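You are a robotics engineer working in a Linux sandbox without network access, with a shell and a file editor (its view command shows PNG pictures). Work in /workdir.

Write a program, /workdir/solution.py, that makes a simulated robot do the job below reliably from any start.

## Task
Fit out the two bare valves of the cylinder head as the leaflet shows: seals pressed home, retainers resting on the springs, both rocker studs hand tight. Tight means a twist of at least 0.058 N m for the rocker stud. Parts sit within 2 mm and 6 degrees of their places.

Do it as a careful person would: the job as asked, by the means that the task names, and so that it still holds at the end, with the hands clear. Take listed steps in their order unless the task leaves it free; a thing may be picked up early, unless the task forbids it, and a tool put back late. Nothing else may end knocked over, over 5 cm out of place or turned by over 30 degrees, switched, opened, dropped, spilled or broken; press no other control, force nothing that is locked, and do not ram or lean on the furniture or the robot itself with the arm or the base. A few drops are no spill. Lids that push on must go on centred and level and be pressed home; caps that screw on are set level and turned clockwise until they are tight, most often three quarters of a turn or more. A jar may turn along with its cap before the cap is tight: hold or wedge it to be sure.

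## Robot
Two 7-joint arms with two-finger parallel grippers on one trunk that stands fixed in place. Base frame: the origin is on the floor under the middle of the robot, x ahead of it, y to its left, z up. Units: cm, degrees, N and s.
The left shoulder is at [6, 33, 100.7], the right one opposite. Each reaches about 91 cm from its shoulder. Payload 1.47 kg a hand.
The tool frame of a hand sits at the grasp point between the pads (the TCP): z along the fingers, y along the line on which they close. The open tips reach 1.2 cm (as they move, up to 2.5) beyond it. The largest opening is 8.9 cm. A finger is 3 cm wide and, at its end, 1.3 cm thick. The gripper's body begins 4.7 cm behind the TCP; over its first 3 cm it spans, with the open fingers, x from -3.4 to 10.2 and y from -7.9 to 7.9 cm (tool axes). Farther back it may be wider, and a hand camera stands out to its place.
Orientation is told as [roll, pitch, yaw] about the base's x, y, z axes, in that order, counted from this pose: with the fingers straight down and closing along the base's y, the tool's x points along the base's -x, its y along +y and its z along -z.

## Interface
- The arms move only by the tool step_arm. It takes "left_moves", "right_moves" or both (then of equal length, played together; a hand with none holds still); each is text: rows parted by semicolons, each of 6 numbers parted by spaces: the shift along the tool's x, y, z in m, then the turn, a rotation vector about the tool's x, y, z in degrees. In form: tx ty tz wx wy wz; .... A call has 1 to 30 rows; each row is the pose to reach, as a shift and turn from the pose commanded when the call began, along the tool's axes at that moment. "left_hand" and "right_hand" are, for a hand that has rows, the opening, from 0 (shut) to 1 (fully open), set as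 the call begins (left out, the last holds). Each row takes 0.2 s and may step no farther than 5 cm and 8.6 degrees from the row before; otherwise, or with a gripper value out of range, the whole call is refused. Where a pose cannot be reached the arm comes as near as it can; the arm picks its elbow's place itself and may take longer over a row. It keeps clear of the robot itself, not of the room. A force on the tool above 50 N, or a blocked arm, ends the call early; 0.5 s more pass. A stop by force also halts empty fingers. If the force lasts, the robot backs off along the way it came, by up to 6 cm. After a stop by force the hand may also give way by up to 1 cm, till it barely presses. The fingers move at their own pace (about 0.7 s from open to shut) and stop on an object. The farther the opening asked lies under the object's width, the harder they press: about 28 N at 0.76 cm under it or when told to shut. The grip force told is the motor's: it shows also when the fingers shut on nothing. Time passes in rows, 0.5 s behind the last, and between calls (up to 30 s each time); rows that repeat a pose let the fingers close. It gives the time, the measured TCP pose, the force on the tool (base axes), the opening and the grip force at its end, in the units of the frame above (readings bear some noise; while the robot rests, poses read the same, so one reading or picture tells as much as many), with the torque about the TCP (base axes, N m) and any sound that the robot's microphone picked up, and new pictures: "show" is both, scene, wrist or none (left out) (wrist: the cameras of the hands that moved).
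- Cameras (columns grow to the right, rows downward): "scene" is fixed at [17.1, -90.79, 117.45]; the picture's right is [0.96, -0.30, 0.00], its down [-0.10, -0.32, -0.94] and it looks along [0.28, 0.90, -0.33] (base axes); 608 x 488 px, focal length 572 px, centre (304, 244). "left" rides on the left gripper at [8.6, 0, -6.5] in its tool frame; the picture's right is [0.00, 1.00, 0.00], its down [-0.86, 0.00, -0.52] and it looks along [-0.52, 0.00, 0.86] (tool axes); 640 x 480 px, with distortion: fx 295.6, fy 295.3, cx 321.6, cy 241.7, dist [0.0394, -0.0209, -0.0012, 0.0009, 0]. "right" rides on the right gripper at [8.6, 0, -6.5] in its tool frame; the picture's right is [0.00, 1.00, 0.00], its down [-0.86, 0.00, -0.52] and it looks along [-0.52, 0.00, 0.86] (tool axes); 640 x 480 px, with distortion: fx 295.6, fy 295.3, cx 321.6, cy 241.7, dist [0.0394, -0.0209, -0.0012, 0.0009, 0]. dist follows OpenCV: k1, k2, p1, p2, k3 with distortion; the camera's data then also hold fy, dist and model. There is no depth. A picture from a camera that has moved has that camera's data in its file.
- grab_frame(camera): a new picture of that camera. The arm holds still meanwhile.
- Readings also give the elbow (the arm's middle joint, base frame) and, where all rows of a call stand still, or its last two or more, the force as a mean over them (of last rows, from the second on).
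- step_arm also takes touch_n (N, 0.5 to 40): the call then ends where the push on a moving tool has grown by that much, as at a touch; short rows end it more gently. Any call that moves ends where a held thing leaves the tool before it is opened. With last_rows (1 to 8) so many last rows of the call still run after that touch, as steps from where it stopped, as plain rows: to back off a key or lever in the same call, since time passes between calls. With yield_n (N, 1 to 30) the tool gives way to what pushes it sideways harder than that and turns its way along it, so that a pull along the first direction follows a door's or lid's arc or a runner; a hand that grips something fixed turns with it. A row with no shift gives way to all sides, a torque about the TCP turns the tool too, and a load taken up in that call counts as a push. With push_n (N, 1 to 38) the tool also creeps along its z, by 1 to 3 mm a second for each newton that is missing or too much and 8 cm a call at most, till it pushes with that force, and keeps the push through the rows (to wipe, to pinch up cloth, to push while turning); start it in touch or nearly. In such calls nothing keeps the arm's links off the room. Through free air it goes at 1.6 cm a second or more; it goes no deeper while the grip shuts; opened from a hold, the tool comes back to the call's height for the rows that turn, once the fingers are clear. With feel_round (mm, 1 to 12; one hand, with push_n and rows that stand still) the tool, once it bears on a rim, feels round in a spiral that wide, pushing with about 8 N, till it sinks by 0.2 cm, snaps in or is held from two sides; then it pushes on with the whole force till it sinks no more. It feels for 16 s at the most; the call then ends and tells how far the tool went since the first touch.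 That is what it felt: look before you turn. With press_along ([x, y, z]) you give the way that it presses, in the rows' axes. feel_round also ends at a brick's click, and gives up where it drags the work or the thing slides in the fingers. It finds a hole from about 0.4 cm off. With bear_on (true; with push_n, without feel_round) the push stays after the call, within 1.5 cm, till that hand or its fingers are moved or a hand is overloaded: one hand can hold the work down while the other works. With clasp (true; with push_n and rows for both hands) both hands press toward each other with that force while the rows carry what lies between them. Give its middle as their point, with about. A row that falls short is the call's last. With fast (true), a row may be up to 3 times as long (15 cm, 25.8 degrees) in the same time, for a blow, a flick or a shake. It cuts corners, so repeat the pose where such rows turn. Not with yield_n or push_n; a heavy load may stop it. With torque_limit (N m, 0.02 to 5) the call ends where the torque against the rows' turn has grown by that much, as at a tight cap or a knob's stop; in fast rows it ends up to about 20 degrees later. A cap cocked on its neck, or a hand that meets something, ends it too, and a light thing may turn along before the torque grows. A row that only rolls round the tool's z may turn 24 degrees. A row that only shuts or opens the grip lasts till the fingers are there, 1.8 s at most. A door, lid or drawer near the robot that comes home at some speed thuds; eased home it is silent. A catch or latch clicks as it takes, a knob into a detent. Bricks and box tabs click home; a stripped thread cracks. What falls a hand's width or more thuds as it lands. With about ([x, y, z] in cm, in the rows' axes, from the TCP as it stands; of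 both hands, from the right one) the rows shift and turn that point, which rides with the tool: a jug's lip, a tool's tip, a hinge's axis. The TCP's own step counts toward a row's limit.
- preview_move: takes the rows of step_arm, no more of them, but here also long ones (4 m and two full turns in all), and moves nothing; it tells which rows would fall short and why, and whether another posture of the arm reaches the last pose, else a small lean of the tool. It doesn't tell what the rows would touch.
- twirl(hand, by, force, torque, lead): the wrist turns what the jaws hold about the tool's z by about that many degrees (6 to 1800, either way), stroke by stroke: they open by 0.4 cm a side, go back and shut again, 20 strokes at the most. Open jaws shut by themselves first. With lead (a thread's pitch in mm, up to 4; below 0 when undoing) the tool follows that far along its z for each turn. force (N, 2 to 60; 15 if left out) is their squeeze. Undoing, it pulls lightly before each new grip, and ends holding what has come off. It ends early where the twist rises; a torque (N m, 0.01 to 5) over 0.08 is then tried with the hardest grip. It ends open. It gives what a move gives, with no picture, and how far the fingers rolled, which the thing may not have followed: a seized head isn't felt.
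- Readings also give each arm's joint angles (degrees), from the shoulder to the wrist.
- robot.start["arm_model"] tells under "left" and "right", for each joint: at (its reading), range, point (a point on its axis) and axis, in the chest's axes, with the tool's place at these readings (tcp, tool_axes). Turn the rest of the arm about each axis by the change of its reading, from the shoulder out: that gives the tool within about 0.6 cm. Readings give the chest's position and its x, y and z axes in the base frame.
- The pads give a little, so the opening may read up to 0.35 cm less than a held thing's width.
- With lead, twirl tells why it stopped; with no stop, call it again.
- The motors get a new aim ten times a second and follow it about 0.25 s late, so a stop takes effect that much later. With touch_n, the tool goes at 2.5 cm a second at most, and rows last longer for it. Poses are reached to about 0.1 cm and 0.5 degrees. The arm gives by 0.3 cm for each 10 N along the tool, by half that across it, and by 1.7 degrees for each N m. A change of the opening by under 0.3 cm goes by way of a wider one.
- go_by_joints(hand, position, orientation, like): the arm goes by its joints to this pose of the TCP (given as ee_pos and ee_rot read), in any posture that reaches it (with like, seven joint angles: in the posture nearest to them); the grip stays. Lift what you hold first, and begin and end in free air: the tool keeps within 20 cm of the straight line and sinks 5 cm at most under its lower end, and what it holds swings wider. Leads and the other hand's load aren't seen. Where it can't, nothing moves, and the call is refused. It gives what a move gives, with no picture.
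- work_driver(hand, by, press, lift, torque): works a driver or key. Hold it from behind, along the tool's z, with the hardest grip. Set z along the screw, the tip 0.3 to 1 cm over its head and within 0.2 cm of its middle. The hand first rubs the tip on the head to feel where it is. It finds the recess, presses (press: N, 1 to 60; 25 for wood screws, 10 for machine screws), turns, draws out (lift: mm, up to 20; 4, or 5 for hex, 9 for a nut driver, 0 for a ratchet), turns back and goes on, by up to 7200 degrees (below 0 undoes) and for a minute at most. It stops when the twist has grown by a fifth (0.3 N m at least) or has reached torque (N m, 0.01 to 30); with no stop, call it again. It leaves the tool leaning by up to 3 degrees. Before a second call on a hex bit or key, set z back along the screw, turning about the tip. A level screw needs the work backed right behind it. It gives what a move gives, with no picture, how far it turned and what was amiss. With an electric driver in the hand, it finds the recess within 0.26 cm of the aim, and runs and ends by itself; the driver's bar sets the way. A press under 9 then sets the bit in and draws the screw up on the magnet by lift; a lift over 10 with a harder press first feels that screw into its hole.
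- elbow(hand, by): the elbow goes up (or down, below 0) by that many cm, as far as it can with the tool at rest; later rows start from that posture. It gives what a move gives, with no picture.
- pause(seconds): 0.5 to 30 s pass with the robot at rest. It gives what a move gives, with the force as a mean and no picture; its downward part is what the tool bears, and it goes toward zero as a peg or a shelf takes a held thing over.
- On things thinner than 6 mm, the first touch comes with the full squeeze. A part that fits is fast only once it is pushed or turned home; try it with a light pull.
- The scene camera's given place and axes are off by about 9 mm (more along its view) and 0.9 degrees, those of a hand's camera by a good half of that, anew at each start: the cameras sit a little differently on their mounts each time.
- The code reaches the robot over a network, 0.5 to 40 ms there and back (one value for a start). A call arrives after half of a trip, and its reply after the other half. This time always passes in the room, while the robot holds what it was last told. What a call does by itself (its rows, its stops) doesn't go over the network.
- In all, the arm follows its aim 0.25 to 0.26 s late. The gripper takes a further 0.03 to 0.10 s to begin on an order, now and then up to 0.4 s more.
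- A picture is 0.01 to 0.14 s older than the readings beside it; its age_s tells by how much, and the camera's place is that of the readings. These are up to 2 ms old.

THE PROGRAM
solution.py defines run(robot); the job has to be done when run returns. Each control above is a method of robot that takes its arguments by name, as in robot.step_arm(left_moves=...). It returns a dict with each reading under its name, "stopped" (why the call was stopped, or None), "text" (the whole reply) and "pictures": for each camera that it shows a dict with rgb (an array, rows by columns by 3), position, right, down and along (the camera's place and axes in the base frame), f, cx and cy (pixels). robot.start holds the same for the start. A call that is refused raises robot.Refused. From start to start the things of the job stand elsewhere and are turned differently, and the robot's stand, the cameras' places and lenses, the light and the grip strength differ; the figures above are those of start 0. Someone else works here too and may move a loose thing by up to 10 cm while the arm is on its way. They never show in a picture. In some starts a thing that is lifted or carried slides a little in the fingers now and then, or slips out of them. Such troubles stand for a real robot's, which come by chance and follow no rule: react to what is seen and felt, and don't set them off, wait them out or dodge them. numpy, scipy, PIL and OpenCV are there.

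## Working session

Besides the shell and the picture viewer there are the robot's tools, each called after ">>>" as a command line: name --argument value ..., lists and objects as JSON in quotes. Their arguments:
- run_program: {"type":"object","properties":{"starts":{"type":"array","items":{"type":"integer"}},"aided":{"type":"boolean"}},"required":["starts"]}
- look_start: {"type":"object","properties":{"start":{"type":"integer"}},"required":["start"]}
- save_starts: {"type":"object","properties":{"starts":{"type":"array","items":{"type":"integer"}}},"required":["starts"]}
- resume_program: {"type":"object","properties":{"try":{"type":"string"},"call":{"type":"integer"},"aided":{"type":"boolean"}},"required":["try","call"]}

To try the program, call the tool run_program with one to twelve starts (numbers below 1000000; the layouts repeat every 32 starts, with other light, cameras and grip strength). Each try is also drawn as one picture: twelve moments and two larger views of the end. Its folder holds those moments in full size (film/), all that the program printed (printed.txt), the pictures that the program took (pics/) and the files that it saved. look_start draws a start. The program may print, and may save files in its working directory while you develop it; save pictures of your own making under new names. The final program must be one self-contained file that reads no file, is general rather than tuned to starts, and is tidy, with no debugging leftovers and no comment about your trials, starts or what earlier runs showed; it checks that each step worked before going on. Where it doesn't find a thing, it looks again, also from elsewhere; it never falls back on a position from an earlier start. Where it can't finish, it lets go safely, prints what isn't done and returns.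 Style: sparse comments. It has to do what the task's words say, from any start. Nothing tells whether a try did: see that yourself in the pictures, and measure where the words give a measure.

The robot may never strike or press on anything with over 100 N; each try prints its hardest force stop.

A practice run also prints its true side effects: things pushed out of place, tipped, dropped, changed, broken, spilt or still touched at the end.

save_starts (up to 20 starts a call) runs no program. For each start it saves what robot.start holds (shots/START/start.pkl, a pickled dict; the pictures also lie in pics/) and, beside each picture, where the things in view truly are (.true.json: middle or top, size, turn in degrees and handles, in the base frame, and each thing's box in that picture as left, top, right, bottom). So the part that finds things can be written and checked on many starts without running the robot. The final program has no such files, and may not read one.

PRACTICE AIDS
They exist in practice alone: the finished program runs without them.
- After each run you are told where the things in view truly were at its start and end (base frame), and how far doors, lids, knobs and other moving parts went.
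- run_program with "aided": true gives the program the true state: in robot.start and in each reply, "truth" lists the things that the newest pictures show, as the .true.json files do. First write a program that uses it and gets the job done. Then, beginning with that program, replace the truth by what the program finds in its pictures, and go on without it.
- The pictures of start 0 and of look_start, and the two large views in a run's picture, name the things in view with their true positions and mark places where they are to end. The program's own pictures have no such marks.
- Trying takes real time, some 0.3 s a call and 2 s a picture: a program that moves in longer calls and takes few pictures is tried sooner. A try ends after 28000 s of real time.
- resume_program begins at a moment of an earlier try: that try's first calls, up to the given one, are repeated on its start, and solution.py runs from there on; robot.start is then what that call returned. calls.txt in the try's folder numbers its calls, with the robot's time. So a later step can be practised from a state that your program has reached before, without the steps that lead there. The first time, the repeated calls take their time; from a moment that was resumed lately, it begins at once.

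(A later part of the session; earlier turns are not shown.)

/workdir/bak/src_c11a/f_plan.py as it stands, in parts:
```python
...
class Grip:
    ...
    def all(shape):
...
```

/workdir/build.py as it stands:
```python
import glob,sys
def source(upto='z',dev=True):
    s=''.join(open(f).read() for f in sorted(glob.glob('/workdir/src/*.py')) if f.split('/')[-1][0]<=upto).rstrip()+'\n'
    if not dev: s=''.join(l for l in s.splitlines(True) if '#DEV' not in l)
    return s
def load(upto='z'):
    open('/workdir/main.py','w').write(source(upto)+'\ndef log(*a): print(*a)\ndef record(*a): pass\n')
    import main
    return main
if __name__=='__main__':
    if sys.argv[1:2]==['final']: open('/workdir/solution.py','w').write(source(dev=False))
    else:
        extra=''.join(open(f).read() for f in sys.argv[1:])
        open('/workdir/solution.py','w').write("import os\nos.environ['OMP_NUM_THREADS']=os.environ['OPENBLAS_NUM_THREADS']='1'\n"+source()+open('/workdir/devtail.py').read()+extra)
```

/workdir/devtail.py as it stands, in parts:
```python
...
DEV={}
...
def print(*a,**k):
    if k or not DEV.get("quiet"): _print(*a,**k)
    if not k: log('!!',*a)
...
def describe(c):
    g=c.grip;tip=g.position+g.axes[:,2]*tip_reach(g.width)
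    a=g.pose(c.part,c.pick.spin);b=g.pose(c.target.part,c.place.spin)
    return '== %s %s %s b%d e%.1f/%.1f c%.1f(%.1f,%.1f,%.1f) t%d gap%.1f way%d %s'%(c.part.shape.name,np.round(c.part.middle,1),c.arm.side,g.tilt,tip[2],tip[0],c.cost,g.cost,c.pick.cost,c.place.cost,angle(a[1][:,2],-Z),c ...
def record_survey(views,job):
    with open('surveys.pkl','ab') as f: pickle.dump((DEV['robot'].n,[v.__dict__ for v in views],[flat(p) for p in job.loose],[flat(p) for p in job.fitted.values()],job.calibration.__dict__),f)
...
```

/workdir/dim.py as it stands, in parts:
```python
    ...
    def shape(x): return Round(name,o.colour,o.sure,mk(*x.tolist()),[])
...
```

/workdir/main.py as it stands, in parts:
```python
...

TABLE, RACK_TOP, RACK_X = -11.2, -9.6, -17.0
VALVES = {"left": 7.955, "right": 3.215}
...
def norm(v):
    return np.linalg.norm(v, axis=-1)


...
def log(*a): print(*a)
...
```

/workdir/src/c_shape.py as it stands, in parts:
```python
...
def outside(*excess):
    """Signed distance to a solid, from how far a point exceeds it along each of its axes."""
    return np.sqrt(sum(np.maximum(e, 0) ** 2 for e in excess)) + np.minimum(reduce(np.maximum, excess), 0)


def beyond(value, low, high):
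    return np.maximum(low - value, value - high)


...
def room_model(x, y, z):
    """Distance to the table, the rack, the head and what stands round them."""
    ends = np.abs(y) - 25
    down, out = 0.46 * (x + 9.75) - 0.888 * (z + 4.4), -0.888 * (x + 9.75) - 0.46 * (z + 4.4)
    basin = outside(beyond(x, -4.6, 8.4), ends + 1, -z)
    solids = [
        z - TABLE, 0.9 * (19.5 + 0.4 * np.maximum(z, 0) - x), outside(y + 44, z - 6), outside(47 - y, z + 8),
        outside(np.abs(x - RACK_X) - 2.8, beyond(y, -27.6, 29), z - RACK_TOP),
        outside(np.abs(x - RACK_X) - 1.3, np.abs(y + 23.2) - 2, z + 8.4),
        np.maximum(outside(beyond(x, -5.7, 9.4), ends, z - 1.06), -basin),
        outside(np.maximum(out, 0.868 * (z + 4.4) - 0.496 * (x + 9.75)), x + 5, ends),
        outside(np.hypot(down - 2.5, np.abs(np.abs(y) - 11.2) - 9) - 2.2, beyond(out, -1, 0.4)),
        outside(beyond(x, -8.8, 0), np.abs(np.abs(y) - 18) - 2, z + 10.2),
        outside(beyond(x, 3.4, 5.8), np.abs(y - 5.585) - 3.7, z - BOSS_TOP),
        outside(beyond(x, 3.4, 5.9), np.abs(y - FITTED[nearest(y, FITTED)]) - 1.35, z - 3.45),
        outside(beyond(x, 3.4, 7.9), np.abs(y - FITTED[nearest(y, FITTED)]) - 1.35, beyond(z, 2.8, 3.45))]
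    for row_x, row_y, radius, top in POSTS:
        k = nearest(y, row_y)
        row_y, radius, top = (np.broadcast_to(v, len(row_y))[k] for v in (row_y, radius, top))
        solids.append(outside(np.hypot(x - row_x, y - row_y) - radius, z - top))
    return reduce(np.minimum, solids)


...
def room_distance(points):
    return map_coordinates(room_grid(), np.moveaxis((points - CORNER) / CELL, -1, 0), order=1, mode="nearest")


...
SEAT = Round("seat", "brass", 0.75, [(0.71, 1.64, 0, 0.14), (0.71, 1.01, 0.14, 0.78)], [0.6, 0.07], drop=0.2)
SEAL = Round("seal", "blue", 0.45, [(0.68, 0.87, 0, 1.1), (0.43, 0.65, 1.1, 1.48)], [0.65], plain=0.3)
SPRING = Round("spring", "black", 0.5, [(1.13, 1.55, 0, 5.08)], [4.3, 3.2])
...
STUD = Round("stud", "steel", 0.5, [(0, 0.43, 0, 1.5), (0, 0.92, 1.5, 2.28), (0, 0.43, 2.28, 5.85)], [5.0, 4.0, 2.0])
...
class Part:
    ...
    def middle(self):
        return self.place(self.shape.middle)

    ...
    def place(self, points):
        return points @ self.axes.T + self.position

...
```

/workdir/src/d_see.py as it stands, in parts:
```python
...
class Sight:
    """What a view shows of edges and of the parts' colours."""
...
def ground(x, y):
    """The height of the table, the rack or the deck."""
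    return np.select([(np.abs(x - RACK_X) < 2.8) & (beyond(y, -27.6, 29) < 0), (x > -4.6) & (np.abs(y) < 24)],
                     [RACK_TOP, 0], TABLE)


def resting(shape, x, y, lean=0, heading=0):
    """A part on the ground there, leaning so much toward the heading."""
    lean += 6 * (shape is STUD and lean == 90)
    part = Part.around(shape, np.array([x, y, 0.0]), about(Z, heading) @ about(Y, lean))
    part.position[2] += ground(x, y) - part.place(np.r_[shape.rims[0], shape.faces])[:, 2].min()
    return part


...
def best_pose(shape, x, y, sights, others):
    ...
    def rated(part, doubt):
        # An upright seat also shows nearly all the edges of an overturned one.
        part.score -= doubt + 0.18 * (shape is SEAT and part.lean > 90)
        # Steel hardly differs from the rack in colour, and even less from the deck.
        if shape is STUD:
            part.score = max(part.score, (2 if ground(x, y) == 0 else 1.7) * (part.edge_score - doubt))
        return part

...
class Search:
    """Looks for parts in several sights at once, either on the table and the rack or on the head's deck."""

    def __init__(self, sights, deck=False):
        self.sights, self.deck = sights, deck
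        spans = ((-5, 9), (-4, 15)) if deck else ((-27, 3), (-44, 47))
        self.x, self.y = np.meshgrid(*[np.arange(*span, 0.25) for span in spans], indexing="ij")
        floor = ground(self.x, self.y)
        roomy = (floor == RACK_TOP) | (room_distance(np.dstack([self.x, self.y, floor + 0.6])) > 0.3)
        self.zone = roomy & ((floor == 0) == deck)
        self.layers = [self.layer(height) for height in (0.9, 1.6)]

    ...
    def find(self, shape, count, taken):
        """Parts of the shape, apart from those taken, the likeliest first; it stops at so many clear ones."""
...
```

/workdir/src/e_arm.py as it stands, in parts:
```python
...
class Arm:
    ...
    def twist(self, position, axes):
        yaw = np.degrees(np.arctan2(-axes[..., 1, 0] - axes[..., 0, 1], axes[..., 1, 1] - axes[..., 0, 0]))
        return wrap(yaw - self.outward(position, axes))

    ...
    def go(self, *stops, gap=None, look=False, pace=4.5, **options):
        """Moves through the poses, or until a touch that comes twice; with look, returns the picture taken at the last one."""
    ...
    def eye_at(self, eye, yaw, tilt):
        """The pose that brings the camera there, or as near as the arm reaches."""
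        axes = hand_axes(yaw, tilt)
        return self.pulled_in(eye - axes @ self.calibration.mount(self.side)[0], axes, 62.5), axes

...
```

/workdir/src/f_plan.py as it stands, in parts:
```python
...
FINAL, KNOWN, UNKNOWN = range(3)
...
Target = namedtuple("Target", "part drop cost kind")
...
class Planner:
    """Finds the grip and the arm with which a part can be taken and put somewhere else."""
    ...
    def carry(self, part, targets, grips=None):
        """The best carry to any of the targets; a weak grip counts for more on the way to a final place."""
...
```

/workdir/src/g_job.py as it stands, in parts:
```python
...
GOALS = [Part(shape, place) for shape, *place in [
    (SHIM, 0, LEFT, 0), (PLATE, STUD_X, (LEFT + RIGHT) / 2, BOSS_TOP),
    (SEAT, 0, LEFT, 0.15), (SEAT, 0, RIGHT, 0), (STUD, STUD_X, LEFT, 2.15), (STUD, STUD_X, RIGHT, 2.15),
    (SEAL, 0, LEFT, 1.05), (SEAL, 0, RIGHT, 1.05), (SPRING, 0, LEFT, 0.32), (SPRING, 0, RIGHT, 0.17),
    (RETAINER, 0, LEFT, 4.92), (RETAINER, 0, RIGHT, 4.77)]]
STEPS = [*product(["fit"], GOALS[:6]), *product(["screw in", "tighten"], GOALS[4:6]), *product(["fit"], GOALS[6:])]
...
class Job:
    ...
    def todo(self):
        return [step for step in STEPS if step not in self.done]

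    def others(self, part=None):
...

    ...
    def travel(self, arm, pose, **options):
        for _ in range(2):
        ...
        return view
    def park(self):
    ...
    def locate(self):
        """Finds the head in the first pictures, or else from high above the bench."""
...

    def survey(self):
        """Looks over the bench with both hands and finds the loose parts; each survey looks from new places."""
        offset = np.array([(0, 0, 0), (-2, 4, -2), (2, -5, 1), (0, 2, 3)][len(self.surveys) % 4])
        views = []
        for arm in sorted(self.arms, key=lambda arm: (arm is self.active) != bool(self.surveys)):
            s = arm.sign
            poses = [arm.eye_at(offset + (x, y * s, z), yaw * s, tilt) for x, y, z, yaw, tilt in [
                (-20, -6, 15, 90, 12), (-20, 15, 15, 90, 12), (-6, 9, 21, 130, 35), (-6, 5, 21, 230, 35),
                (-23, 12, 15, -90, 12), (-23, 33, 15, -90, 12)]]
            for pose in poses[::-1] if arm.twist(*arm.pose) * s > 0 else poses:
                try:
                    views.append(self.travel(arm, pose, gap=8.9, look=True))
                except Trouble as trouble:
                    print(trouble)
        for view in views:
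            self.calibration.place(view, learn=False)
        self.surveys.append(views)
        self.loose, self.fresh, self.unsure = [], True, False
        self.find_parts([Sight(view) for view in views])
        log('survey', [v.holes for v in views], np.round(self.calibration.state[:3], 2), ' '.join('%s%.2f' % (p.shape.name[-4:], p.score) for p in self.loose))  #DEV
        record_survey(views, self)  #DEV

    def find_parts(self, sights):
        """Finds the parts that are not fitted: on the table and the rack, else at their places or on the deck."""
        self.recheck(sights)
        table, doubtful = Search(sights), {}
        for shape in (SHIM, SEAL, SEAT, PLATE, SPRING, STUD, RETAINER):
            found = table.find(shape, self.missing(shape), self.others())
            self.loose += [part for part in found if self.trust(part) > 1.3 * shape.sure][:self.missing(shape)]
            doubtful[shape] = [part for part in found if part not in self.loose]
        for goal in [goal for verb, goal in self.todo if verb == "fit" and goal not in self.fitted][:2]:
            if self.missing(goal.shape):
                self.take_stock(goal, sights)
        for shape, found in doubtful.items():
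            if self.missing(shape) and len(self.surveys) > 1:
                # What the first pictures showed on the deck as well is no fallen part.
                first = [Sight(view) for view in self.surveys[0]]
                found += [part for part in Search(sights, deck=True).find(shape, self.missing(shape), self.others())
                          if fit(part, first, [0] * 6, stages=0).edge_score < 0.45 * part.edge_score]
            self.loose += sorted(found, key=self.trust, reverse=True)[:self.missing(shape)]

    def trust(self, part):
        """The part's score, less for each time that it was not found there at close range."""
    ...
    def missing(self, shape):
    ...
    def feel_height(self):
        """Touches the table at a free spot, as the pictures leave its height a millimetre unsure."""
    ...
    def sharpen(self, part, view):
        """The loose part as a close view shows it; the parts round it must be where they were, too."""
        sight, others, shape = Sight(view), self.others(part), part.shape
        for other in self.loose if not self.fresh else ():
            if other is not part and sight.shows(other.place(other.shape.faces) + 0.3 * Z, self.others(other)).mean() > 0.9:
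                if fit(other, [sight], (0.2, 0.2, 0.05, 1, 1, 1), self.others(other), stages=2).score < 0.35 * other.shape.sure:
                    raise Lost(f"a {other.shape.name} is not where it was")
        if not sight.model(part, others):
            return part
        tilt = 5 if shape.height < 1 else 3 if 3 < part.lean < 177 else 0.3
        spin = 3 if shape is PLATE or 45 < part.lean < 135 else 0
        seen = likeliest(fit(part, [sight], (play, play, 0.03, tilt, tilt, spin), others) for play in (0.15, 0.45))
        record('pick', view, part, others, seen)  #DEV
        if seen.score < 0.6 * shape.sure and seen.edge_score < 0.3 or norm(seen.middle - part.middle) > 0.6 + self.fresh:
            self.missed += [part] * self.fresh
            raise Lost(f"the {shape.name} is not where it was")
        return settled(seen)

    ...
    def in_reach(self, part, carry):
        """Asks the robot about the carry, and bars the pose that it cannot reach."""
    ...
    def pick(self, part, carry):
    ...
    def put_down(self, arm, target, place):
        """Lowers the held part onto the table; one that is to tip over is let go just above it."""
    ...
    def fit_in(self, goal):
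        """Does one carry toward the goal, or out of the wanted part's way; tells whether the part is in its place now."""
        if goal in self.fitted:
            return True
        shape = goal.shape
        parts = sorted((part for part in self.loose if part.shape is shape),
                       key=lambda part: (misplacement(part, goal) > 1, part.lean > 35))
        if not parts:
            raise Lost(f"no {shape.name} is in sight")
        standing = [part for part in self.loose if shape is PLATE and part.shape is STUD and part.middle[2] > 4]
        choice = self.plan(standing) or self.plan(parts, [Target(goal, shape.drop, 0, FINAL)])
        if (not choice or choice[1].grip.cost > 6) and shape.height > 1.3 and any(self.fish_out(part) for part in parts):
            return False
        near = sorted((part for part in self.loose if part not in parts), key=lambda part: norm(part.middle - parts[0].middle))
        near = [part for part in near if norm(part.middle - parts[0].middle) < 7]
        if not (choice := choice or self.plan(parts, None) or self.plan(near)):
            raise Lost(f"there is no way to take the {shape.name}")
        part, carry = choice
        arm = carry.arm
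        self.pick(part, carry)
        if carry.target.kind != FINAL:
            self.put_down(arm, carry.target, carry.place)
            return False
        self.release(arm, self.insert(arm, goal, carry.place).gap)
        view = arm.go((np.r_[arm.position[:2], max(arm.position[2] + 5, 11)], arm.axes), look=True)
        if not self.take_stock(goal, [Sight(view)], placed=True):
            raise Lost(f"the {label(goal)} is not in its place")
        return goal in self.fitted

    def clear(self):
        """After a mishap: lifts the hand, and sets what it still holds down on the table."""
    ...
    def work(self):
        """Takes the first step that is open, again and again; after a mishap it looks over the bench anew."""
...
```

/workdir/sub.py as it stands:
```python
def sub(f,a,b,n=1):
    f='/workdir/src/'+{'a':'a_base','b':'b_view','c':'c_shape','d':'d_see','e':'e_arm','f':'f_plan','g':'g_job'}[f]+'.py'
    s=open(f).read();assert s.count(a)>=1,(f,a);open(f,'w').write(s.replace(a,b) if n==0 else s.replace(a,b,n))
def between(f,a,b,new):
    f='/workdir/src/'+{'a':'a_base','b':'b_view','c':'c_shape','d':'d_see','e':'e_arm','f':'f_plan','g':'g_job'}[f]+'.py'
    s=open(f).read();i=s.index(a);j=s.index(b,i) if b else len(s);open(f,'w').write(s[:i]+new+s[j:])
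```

View /tmp/v.png

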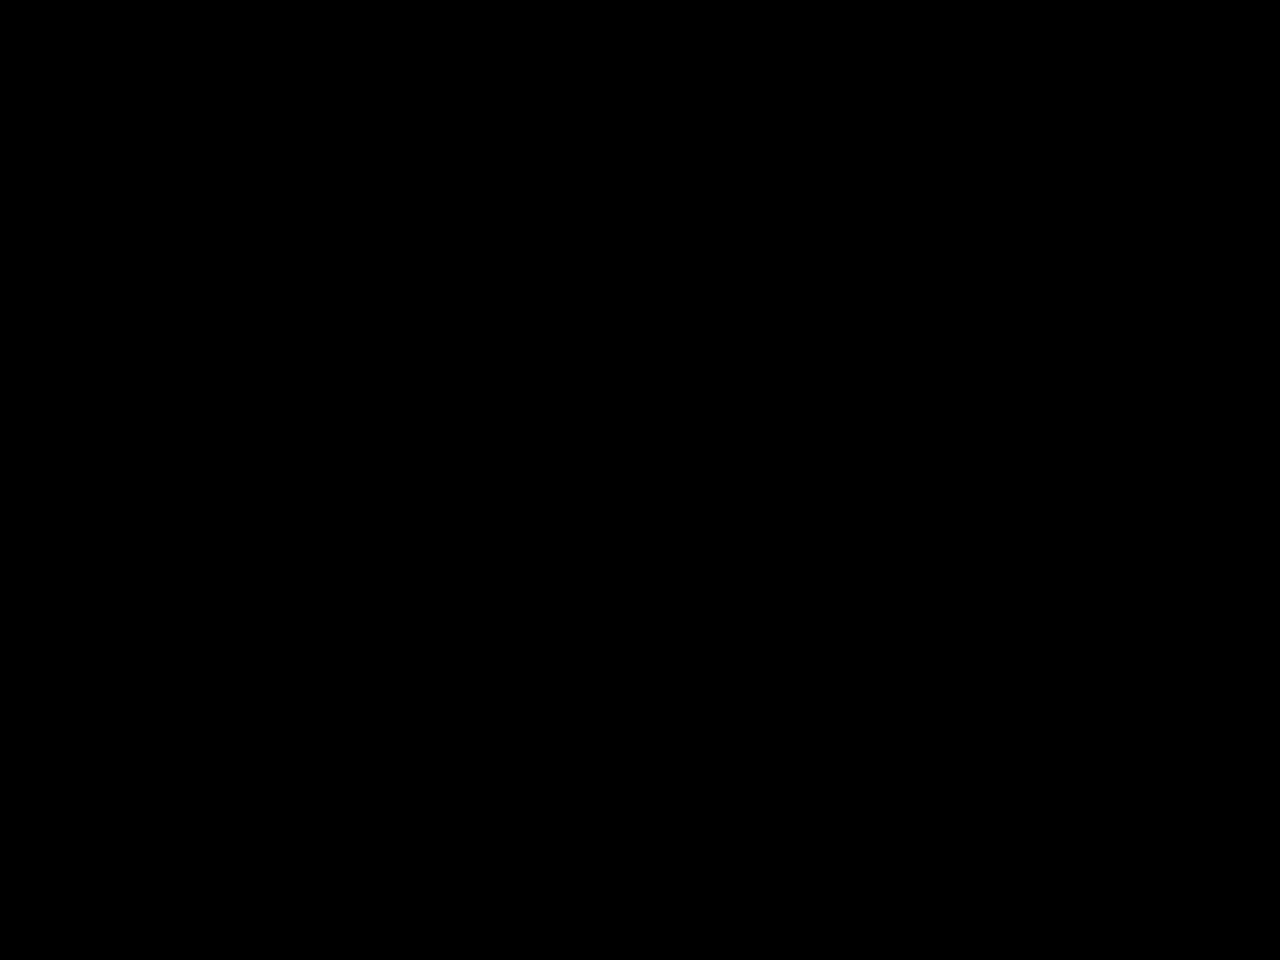

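View /workdir/runs/037_start351/film.png

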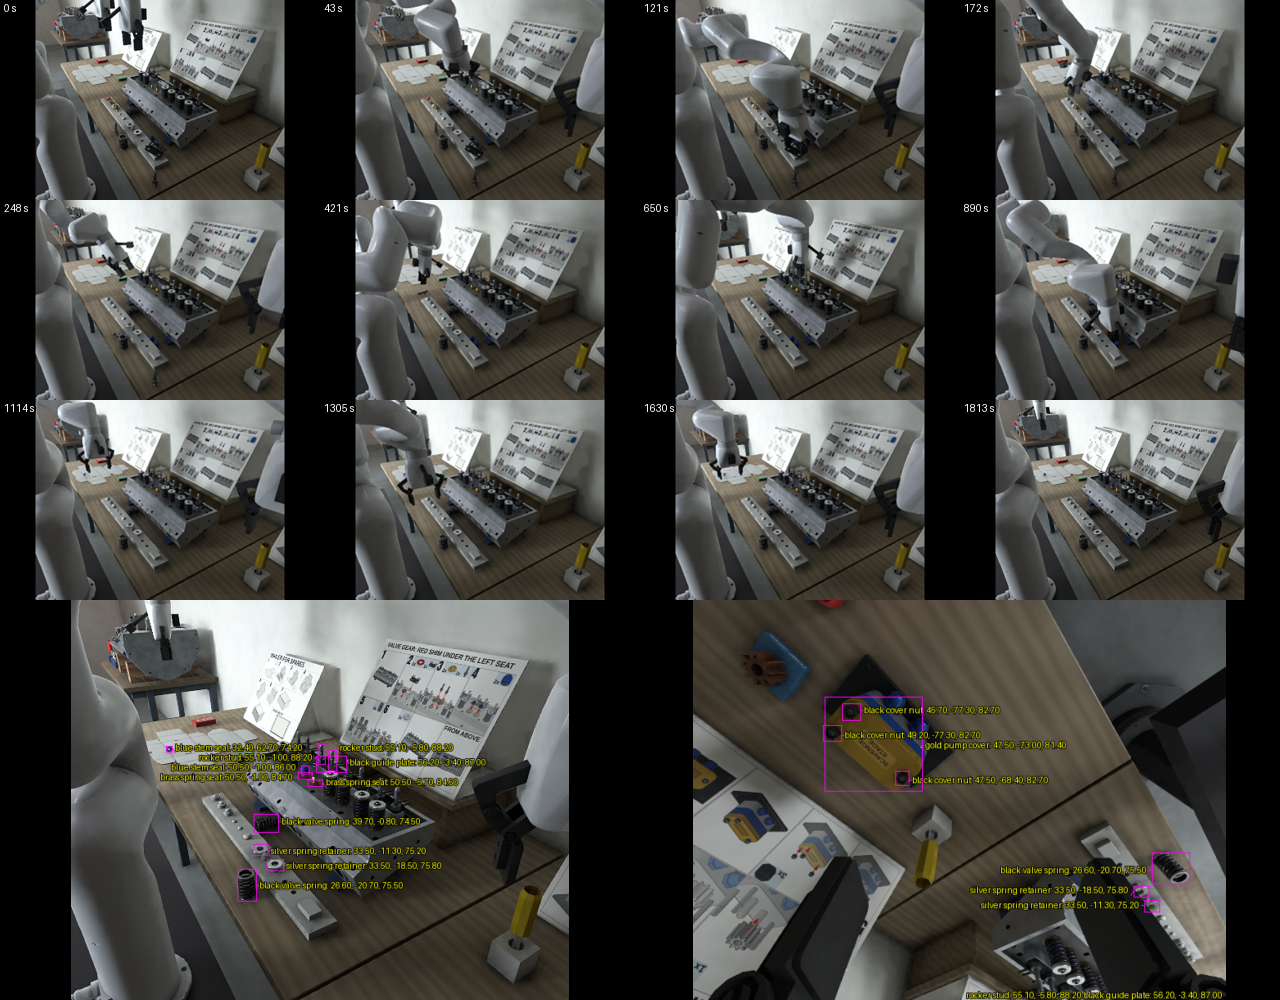

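```bash
cd /workdir; grep -h "LAND" runs/*/dev.txt | wc -l; grep -h "LAND" runs/*/dev.txt | grep -o "LAND [a-z ]* \[.*\] SEEN" | python3 -c "
import sys,ast,re
for l in sys.stdin:
    m=re.match(r'LAND ([a-z ]*) (\[.*\]) SEEN',l);L=ast.literal_eval(m[2])
    odd=[(p,t) for p,t in L if p[0]>-9 and p[2]<-5 or abs(p[1])>44 or p[0]<-27 or p[2]<-12 or p[2]>-5 and (p[1]<-4 or p[1]>15)]
    if odd or not L: print(m[1],odd or 'none seen')
"
```

```text
48
spring none seen
spring [([-53.3, 28.3, -82.6], 90)]
guide plate [([11.9, 8.6, -10.6], 0)]
seat [([-8.9, 13.4, -10.8], 0)]
stud [([-4.9, -30.9, -10.4], 96)]
spring [([24.9, -21.7, -82.6], 90)]
seat [([-7.9, 13.7, -10.8], 180)]
spring [([-35.8, 12.3, -78.1], 90)]
stud [([-31.6, -66.8, -83.4], 96)]
spring [([-35.8, 14.4, -78.1], 90)]
```

```bash
cd /workdir; cat > e1.py <<'E'
from sub import *
# rise after release
sub('g',"""        view = arm.go((np.r_[arm.position[:2], max(arm.position[2] + 5, 11)], arm.axes), look=True)
""","""        above = np.r_[arm.position[:2], max(arm.position[2] + 5, 11)], arm.axes
        try:
            view = arm.go(above, look=True)
        except Short:
            # After a push the robot counts its rows from a pose below the one that it reads.
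            view = arm.go(above, look=True)
""")
# faint close view
sub('g',"""        if seen.score < 0.6 * shape.sure and seen.edge_score < 0.3 or norm(seen.middle - part.middle) > 0.6 + self.fresh:
""","""        faint = seen.score < 0.6 * shape.sure and seen.edge_score < 0.3
        if faint and self.fresh and part.score > max(1.3 * shape.sure, self.trust(part)):
            # It was missed here before, yet the survey has shown it clearly again.
            return part
        if faint or norm(seen.middle - part.middle) > 0.6 + self.fresh:
""")
# feet
sub('d',"""        # Steel hardly differs""","""        # The head's feet have the seals' colour.
        part.score -= 0.2 * (shape is SEAL and part.middle[0] > -10.6 and abs(abs(part.middle[1]) - 18) < 2)
        # Steel hardly differs""")
# far search
sub('a',"TABLE, RACK_TOP, RACK_X = -11.2, -9.6, -17.0","TABLE, MAILER_TOP, RACK_TOP, RACK_X = -11.2, -10.9, -9.6, -17.0")
sub('c',"""outside(y + 44, z - 6), outside(47 - y, z + 8),
""","""outside(y + 44, z - 6),
        outside(47 - y, z - MAILER_TOP), outside(47 - y, -3 - x, z + 8),
""")
sub('d',"""    \"\"\"The height of the table, the rack or the deck.\"\"\"
    return np.select([(np.abs(x - RACK_X) < 2.8) & (beyond(y, -27.6, 29) < 0), (x > -4.6) & (np.abs(y) < 24)],
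                     [RACK_TOP, 0], TABLE)""","""    \"\"\"The height of the table, the rack, the deck or the flat mailer at the left.\"\"\"
    return np.select([(np.abs(x - RACK_X) < 2.8) & (beyond(y, -27.6, 29) < 0), (x > -4.6) & (np.abs(y) < 24), y > 47],
                     [RACK_TOP, 0, MAILER_TOP], TABLE)""")
between('d','''    """Looks for parts in several sights at once''','''        self.layers =''','''    """Looks for parts in several sights at once: round the rack, on the head's deck, or farther out on the bench."""

    SPANS = {"rack": ((-27, 3), (-44, 47)), "deck": ((-5, 9), (-4, 15)), "far": ((-27, 17), (-44, 85))}

    def __init__(self, sights, area):
        self.sights, self.deck = sights, area == "deck"
        self.x, self.y = np.meshgrid(*[np.arange(*span, 0.25) for span in self.SPANS[area]], indexing="ij")
        floor = ground(self.x, self.y)
        roomy = (floor == RACK_TOP) | (room_distance(np.dstack([self.x, self.y, floor + 0.6])) > 0.3)
        self.zone = roomy & ((floor == 0) == self.deck) & ((area != "far") | (self.x > 2) | (self.y > 46))
''')
sub('g',"table, doubtful = Search(sights), {}",'table, doubtful = Search(sights, "rack"), {}')
sub('g',"Search(sights, deck=True)",'Search(sights, "deck")')
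sub('g',"""edge_score < 0.45 * part.edge_score]
""","""edge_score < 0.45 * part.edge_score]
                if shape is self.todo[0][1].shape and all(self.trust(part) < 1.3 * shape.sure for part in found):
                    found += Search(self.look_farther(), "far").find(shape, self.missing(shape), self.others())
""")
between('g','''    def survey(self):''','''        for view in views:
            self.calibration.place(view, learn=False)''','''    def look_from(self, arm, poses):
        """The views from those of the poses that the arm gets to."""
        views = []
        for pose in poses:
            try:
                views.append(self.travel(arm, pose, gap=8.9, look=True))
            except Trouble as trouble:
                print(trouble)
        return views

    def look_farther(self):
        """Sights of the bench beyond the ends of the head and the rack, where a fallen part may have rolled."""
        views = []
        for arm in sorted(self.arms, key=lambda arm: arm is not self.active):
            eyes = [(6, 41, 17, -90), (16, 35, 19, 180)] + [(-2, 64, 15, 180), (-14, 66, 15, -90), (-14, 86, 15, -90)] * (arm.sign > 0)
            views += self.look_from(arm, [arm.eye_at(np.array([x, y * arm.sign, z]), yaw * arm.sign, 12) for x, y, z, yaw in eyes])
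        log('far', [(np.round(v.eye).tolist(), v.holes) for v in views])  #DEV
        record_survey(views, self)  #DEV
        return [Sight(view) for view in views]

    def survey(self):
        """Looks over the bench with both hands and finds the loose parts; each survey looks from new places."""
        offset = np.array([(0, 0, 0), (-2, 4, -2), (2, -5, 1), (0, 2, 3)][len(self.surveys) % 4])
        views = []
        for arm in sorted(self.arms, key=lambda arm: (arm is self.active) != bool(self.surveys)):
            s = arm.sign
            poses = [arm.eye_at(offset + (x, y * s, z), yaw * s, tilt) for x, y, z, yaw, tilt in [
                (-20, -6, 15, 90, 12), (-20, 15, 15, 90, 12), (-6, 9, 21, 130, 35), (-6, 5, 21, 230, 35),
                (-23, 12, 15, -90, 12), (-23, 33, 15, -90, 12)]]
            views += self.look_from(arm, poses[::-1] if arm.twist(*arm.pose) * s > 0 else poses)
''')
E
python3 e1.py; rm e1.py; sed -n '/def look_from/,/def trust/p' src/g_job.py; sed -n 1,40p src/f_plan.py; cat x9.py
```

```text
    def look_from(self, arm, poses):
        """The views from those of the poses that the arm gets to."""
        views = []
        for pose in poses:
            try:
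                views.append(self.travel(arm, pose, gap=8.9, look=True))
            except Trouble as trouble:
                print(trouble)
        return views

    def look_farther(self):
        """Sights of the bench beyond the ends of the head and the rack, where a fallen part may have rolled."""
        views = []
        for arm in sorted(self.arms, key=lambda arm: arm is not self.active):
            eyes = [(6, 41, 17, -90), (16, 35, 19, 180)] + [(-2, 64, 15, 180), (-14, 66, 15, -90), (-14, 86, 15, -90)] * (arm.sign > 0)
            views += self.look_from(arm, [arm.eye_at(np.array([x, y * arm.sign, z]), yaw * arm.sign, 12) for x, y, z, yaw in eyes])
        log('far', [(np.round(v.eye).tolist(), v.holes) for v in views])  #DEV
        record_survey(views, self)  #DEV
        return [Sight(view) for view in views]

    def survey(self):
        """Looks over the bench with both hands and finds the loose parts; each survey looks from new places."""
        offset = np.array([(0, 0, 0), (-2, 4, -2), (2, -5, 1), (0, 2, 3)][len(self.surveys) % 4])
        views = []
        for arm in sorted(self.arms, key=lambda arm: (arm is self.active) != bool(self.surveys)):
            s = arm.sign
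            poses = [arm.eye_at(offset + (x, y * s, z), yaw * s, tilt) for x, y, z, yaw, tilt in [
                (-20, -6, 15, 90, 12), (-20, 15, 15, 90, 12), (-6, 9, 21, 130, 35), (-6, 5, 21, 230, 35),
                (-23, 12, 15, -90, 12), (-23, 33, 15, -90, 12)]]
            views += self.look_from(arm, poses[::-1] if arm.twist(*arm.pose) * s > 0 else poses)
        for view in views:
            self.calibration.place(view, learn=False)
        self.surveys.append(views)
        self.loose, self.fresh, self.unsure = [], True, False
        self.find_parts([Sight(view) for view in views])
        log('survey', [v.holes for v in views], np.round(self.calibration.state[:3], 2), ' '.join('%s%.2f' % (p.shape.name[-4:], p.score) for p in self.loose))  #DEV
        record_survey(views, self)  #DEV

    def find_parts(self, sights):
        """Finds the parts that are not fitted: on the table and the rack, else at their places or on the deck."""
        self.recheck(sights)
        table, doubtful = Search(sights, "rack"), {}
        for shape in (SHIM, SEAL, SEAT, PLATE, SPRING, STUD, RETAINER):
            found = table.find(shape, self.missing(shape), self.others())
            self.loose += [part for part in found if self.trust(part) > 1.3 * shape.sure][:self.missing(shape)]
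            doubtful[shape] = [part for part in found if part not in self.loose]
        for goal in [goal for verb, goal in self.todo if verb == "fit" and goal not in self.fitted][:2]:
            if self.missing(goal.shape):
                self.take_stock(goal, sights)
        for shape, found in doubtful.items():
            if self.missing(shape) and len(self.surveys) > 1:
                # What the first pictures showed on the deck as well is no fallen part.
                first = [Sight(view) for view in self.surveys[0]]
                found += [part for part in Search(sights, "deck").find(shape, self.missing(shape), self.others())
                          if fit(part, first, [0] * 6, stages=0).edge_score < 0.45 * part.edge_score]
                if shape is self.todo[0][1].shape and all(self.trust(part) < 1.3 * shape.sure for part in found):
                    found += Search(self.look_farther(), "far").find(shape, self.missing(shape), self.others())
            self.loose += sorted(found, key=self.trust, reverse=True)[:self.missing(shape)]

    def trust(self, part):
# ---------------------------------------------------------------- planning

def box(*spans):
    """Points on the edges and the near face of a box on the hand; the last span counts back from the TCP."""
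    grid = np.stack(np.meshgrid(*[np.linspace(a, b, 2 + int((b - a) / 1.6)) for a, b in spans]), -1).reshape(-1, 3)
    ends = (grid == grid.min(0)) | (grid == grid.max(0))
    return grid[(ends.sum(1) > 1) | (grid[:, 2] == spans[2][0])] * [1, 1, -1]


# A finger's edges, from its tip up to its heel: half its width, how far out from the pad, how far from the tip.
FINGER = ([(1.5, out, 0) for out in (0, 0.5, 1.05)] + [(1.5, out, h) for out in (0, 1.3) for h in (0.4, 1, 1.6, 2.3, 3)]
          + [(1.78, out, h) for out in (0.2, 1.8) for h in (3.6, 4.6, 5.8)] + [(1.78, 1, 3.6)]
          + [(0.9, 2.4, 4.1), (0.9, 3, 4.1), (0.9, 3.6, 4.1), (0.9, 3.9, 4.5), (0.9, 3.9, 5.5), (0.9, 3.7, 6.6)])
# The gripper's body, its plug, the camera with its stalk, and the wrist.
BODY = np.concatenate([box((-2.6, 3), (-5.2, 5.2), (4.7, 15)), box((-5.5, -3.4), (-1.7, 1.7), (8, 12)),
                       box((8.4, 10.2), (-1.3, 1.3), (6.1, 9.8)), box((3, 11.1), (-1.3, 1.3), (7.7, 10)),
                       *[ring(radius, -back, 12)[0] for radius, back in ((4.5, 16), (6, 22), (5.5, 27))]])
SPINS = np.array([about(Z, yaw) for yaw in range(0, 360, 10)])
TILTS = (0, 6, 12, 18, 25, 32, 38, 45, 52, 58, 75, 90, 105, 114, 122, 135, 142, 148, 165, 180)
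RISE = 6.0


def finger_points(gap, spacing=0.5):
    """Points on both fingers, in the tool's frame."""
    return finger_outline(spacing) + np.outer(np.sign(finger_outline(spacing)[:, 1]), Y) * gap / 2 + tip_reach(gap) * Z


@cache
def finger_outline(spacing):
    return np.array([(x, side * (out + 1e-6), -height) for half, out, height in FINGER for side in (-1, 1)
                     for x in np.linspace(-half, half, 1 + round(2 * half / spacing / (1 + (height > 2) / 2)))])


def hand_room(position, axes, gap, parts, whole=True):
    """How much room each point of the hand, or of its fingertips, has beyond what it needs. Poses may be stacked."""
    points = finger_points(gap)
    needs = 0.03 + 0.05 * (tip_reach(gap) - points[:, 2])
    if whole:
        points, needs = np.r_[points, BODY], np.r_[needs, np.full(len(BODY), 0.45)]
    else:
STEPS[:]=[("fit",GOALS[6]),("fit",GOALS[7])]
```

```bash
cd /workdir; cat > e1.py <<'E'
from sub import *
sub('g',"""            eyes = [(6, 41, 17, -90), (16, 35, 19, 180)] + [(-2, 64, 15, 180), (-14, 66, 15, -90), (-14, 86, 15, -90)] * (arm.sign > 0)
            views += self.look_from(arm, [arm.eye_at(np.array([x, y * arm.sign, z]), yaw * arm.sign, 12) for x, y, z, yaw in eyes])
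""","""            s, eyes = arm.sign, [(6, 41, -90), (13, 35, 180)]
            eyes += [(-2, 64, 180), (-14, 66, -90), (-14, 86, -90)] if arm.side == "left" else []
            views += self.look_from(arm, [arm.eye_at(np.array([x, y * s, 17]), yaw * s, 12) for x, y, yaw in eyes])
""")
E
python3 e1.py; rm e1.py; cat > x10.py <<'E'

# practice only: lay a part far out on the bench, forget it, and see whether it is found again
def main(robot):
    job=Job(robot)
    try:
        job.locate();job.survey();job.feel_height()
        key=tuple(int(round(v)) for v in job.calibration.state[:2]+[-0.5,0])
        shape,x,y,lean,goals={(50,-14):(SEAL,-18,70,90,[6,7]),(60,-4):(SPRING,-12,60,90,[8,9]),(65,-4):(SEAT,6,34,0,[2,3]),
            (55,6):(STUD,-15,58,90,[1,4,5]),(55,-9):(SPRING,8,-33,90,[8,9]),(70,-4):(SEAL,-10,78,0,[6,7])}[key]
        STEPS[:]=[("fit",GOALS[k]) for k in goals]
        targets=[Target(resting(shape,x,y,lean,h),0.7 if lean else 0.1,0,KNOWN) for h in range(0,360,45)]
        for part in [p for p in job.loose if p.shape is shape]:
            c=Planner(job.arms,job.others(part),job.active).carry(part,targets)
            if c and job.in_reach(part,c): break
        log('HIDE',describe(c))
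        job.pick(part,c);job.put_down(c.arm,c.target,c.place);job.unsure=True
        job.work();job.clear();job.park()
    except Trouble as t: print(t)
    print('todo',len(job.todo))
DEV['main']=main
E
python3 build.py x10.py
```

```text
(no output)
```

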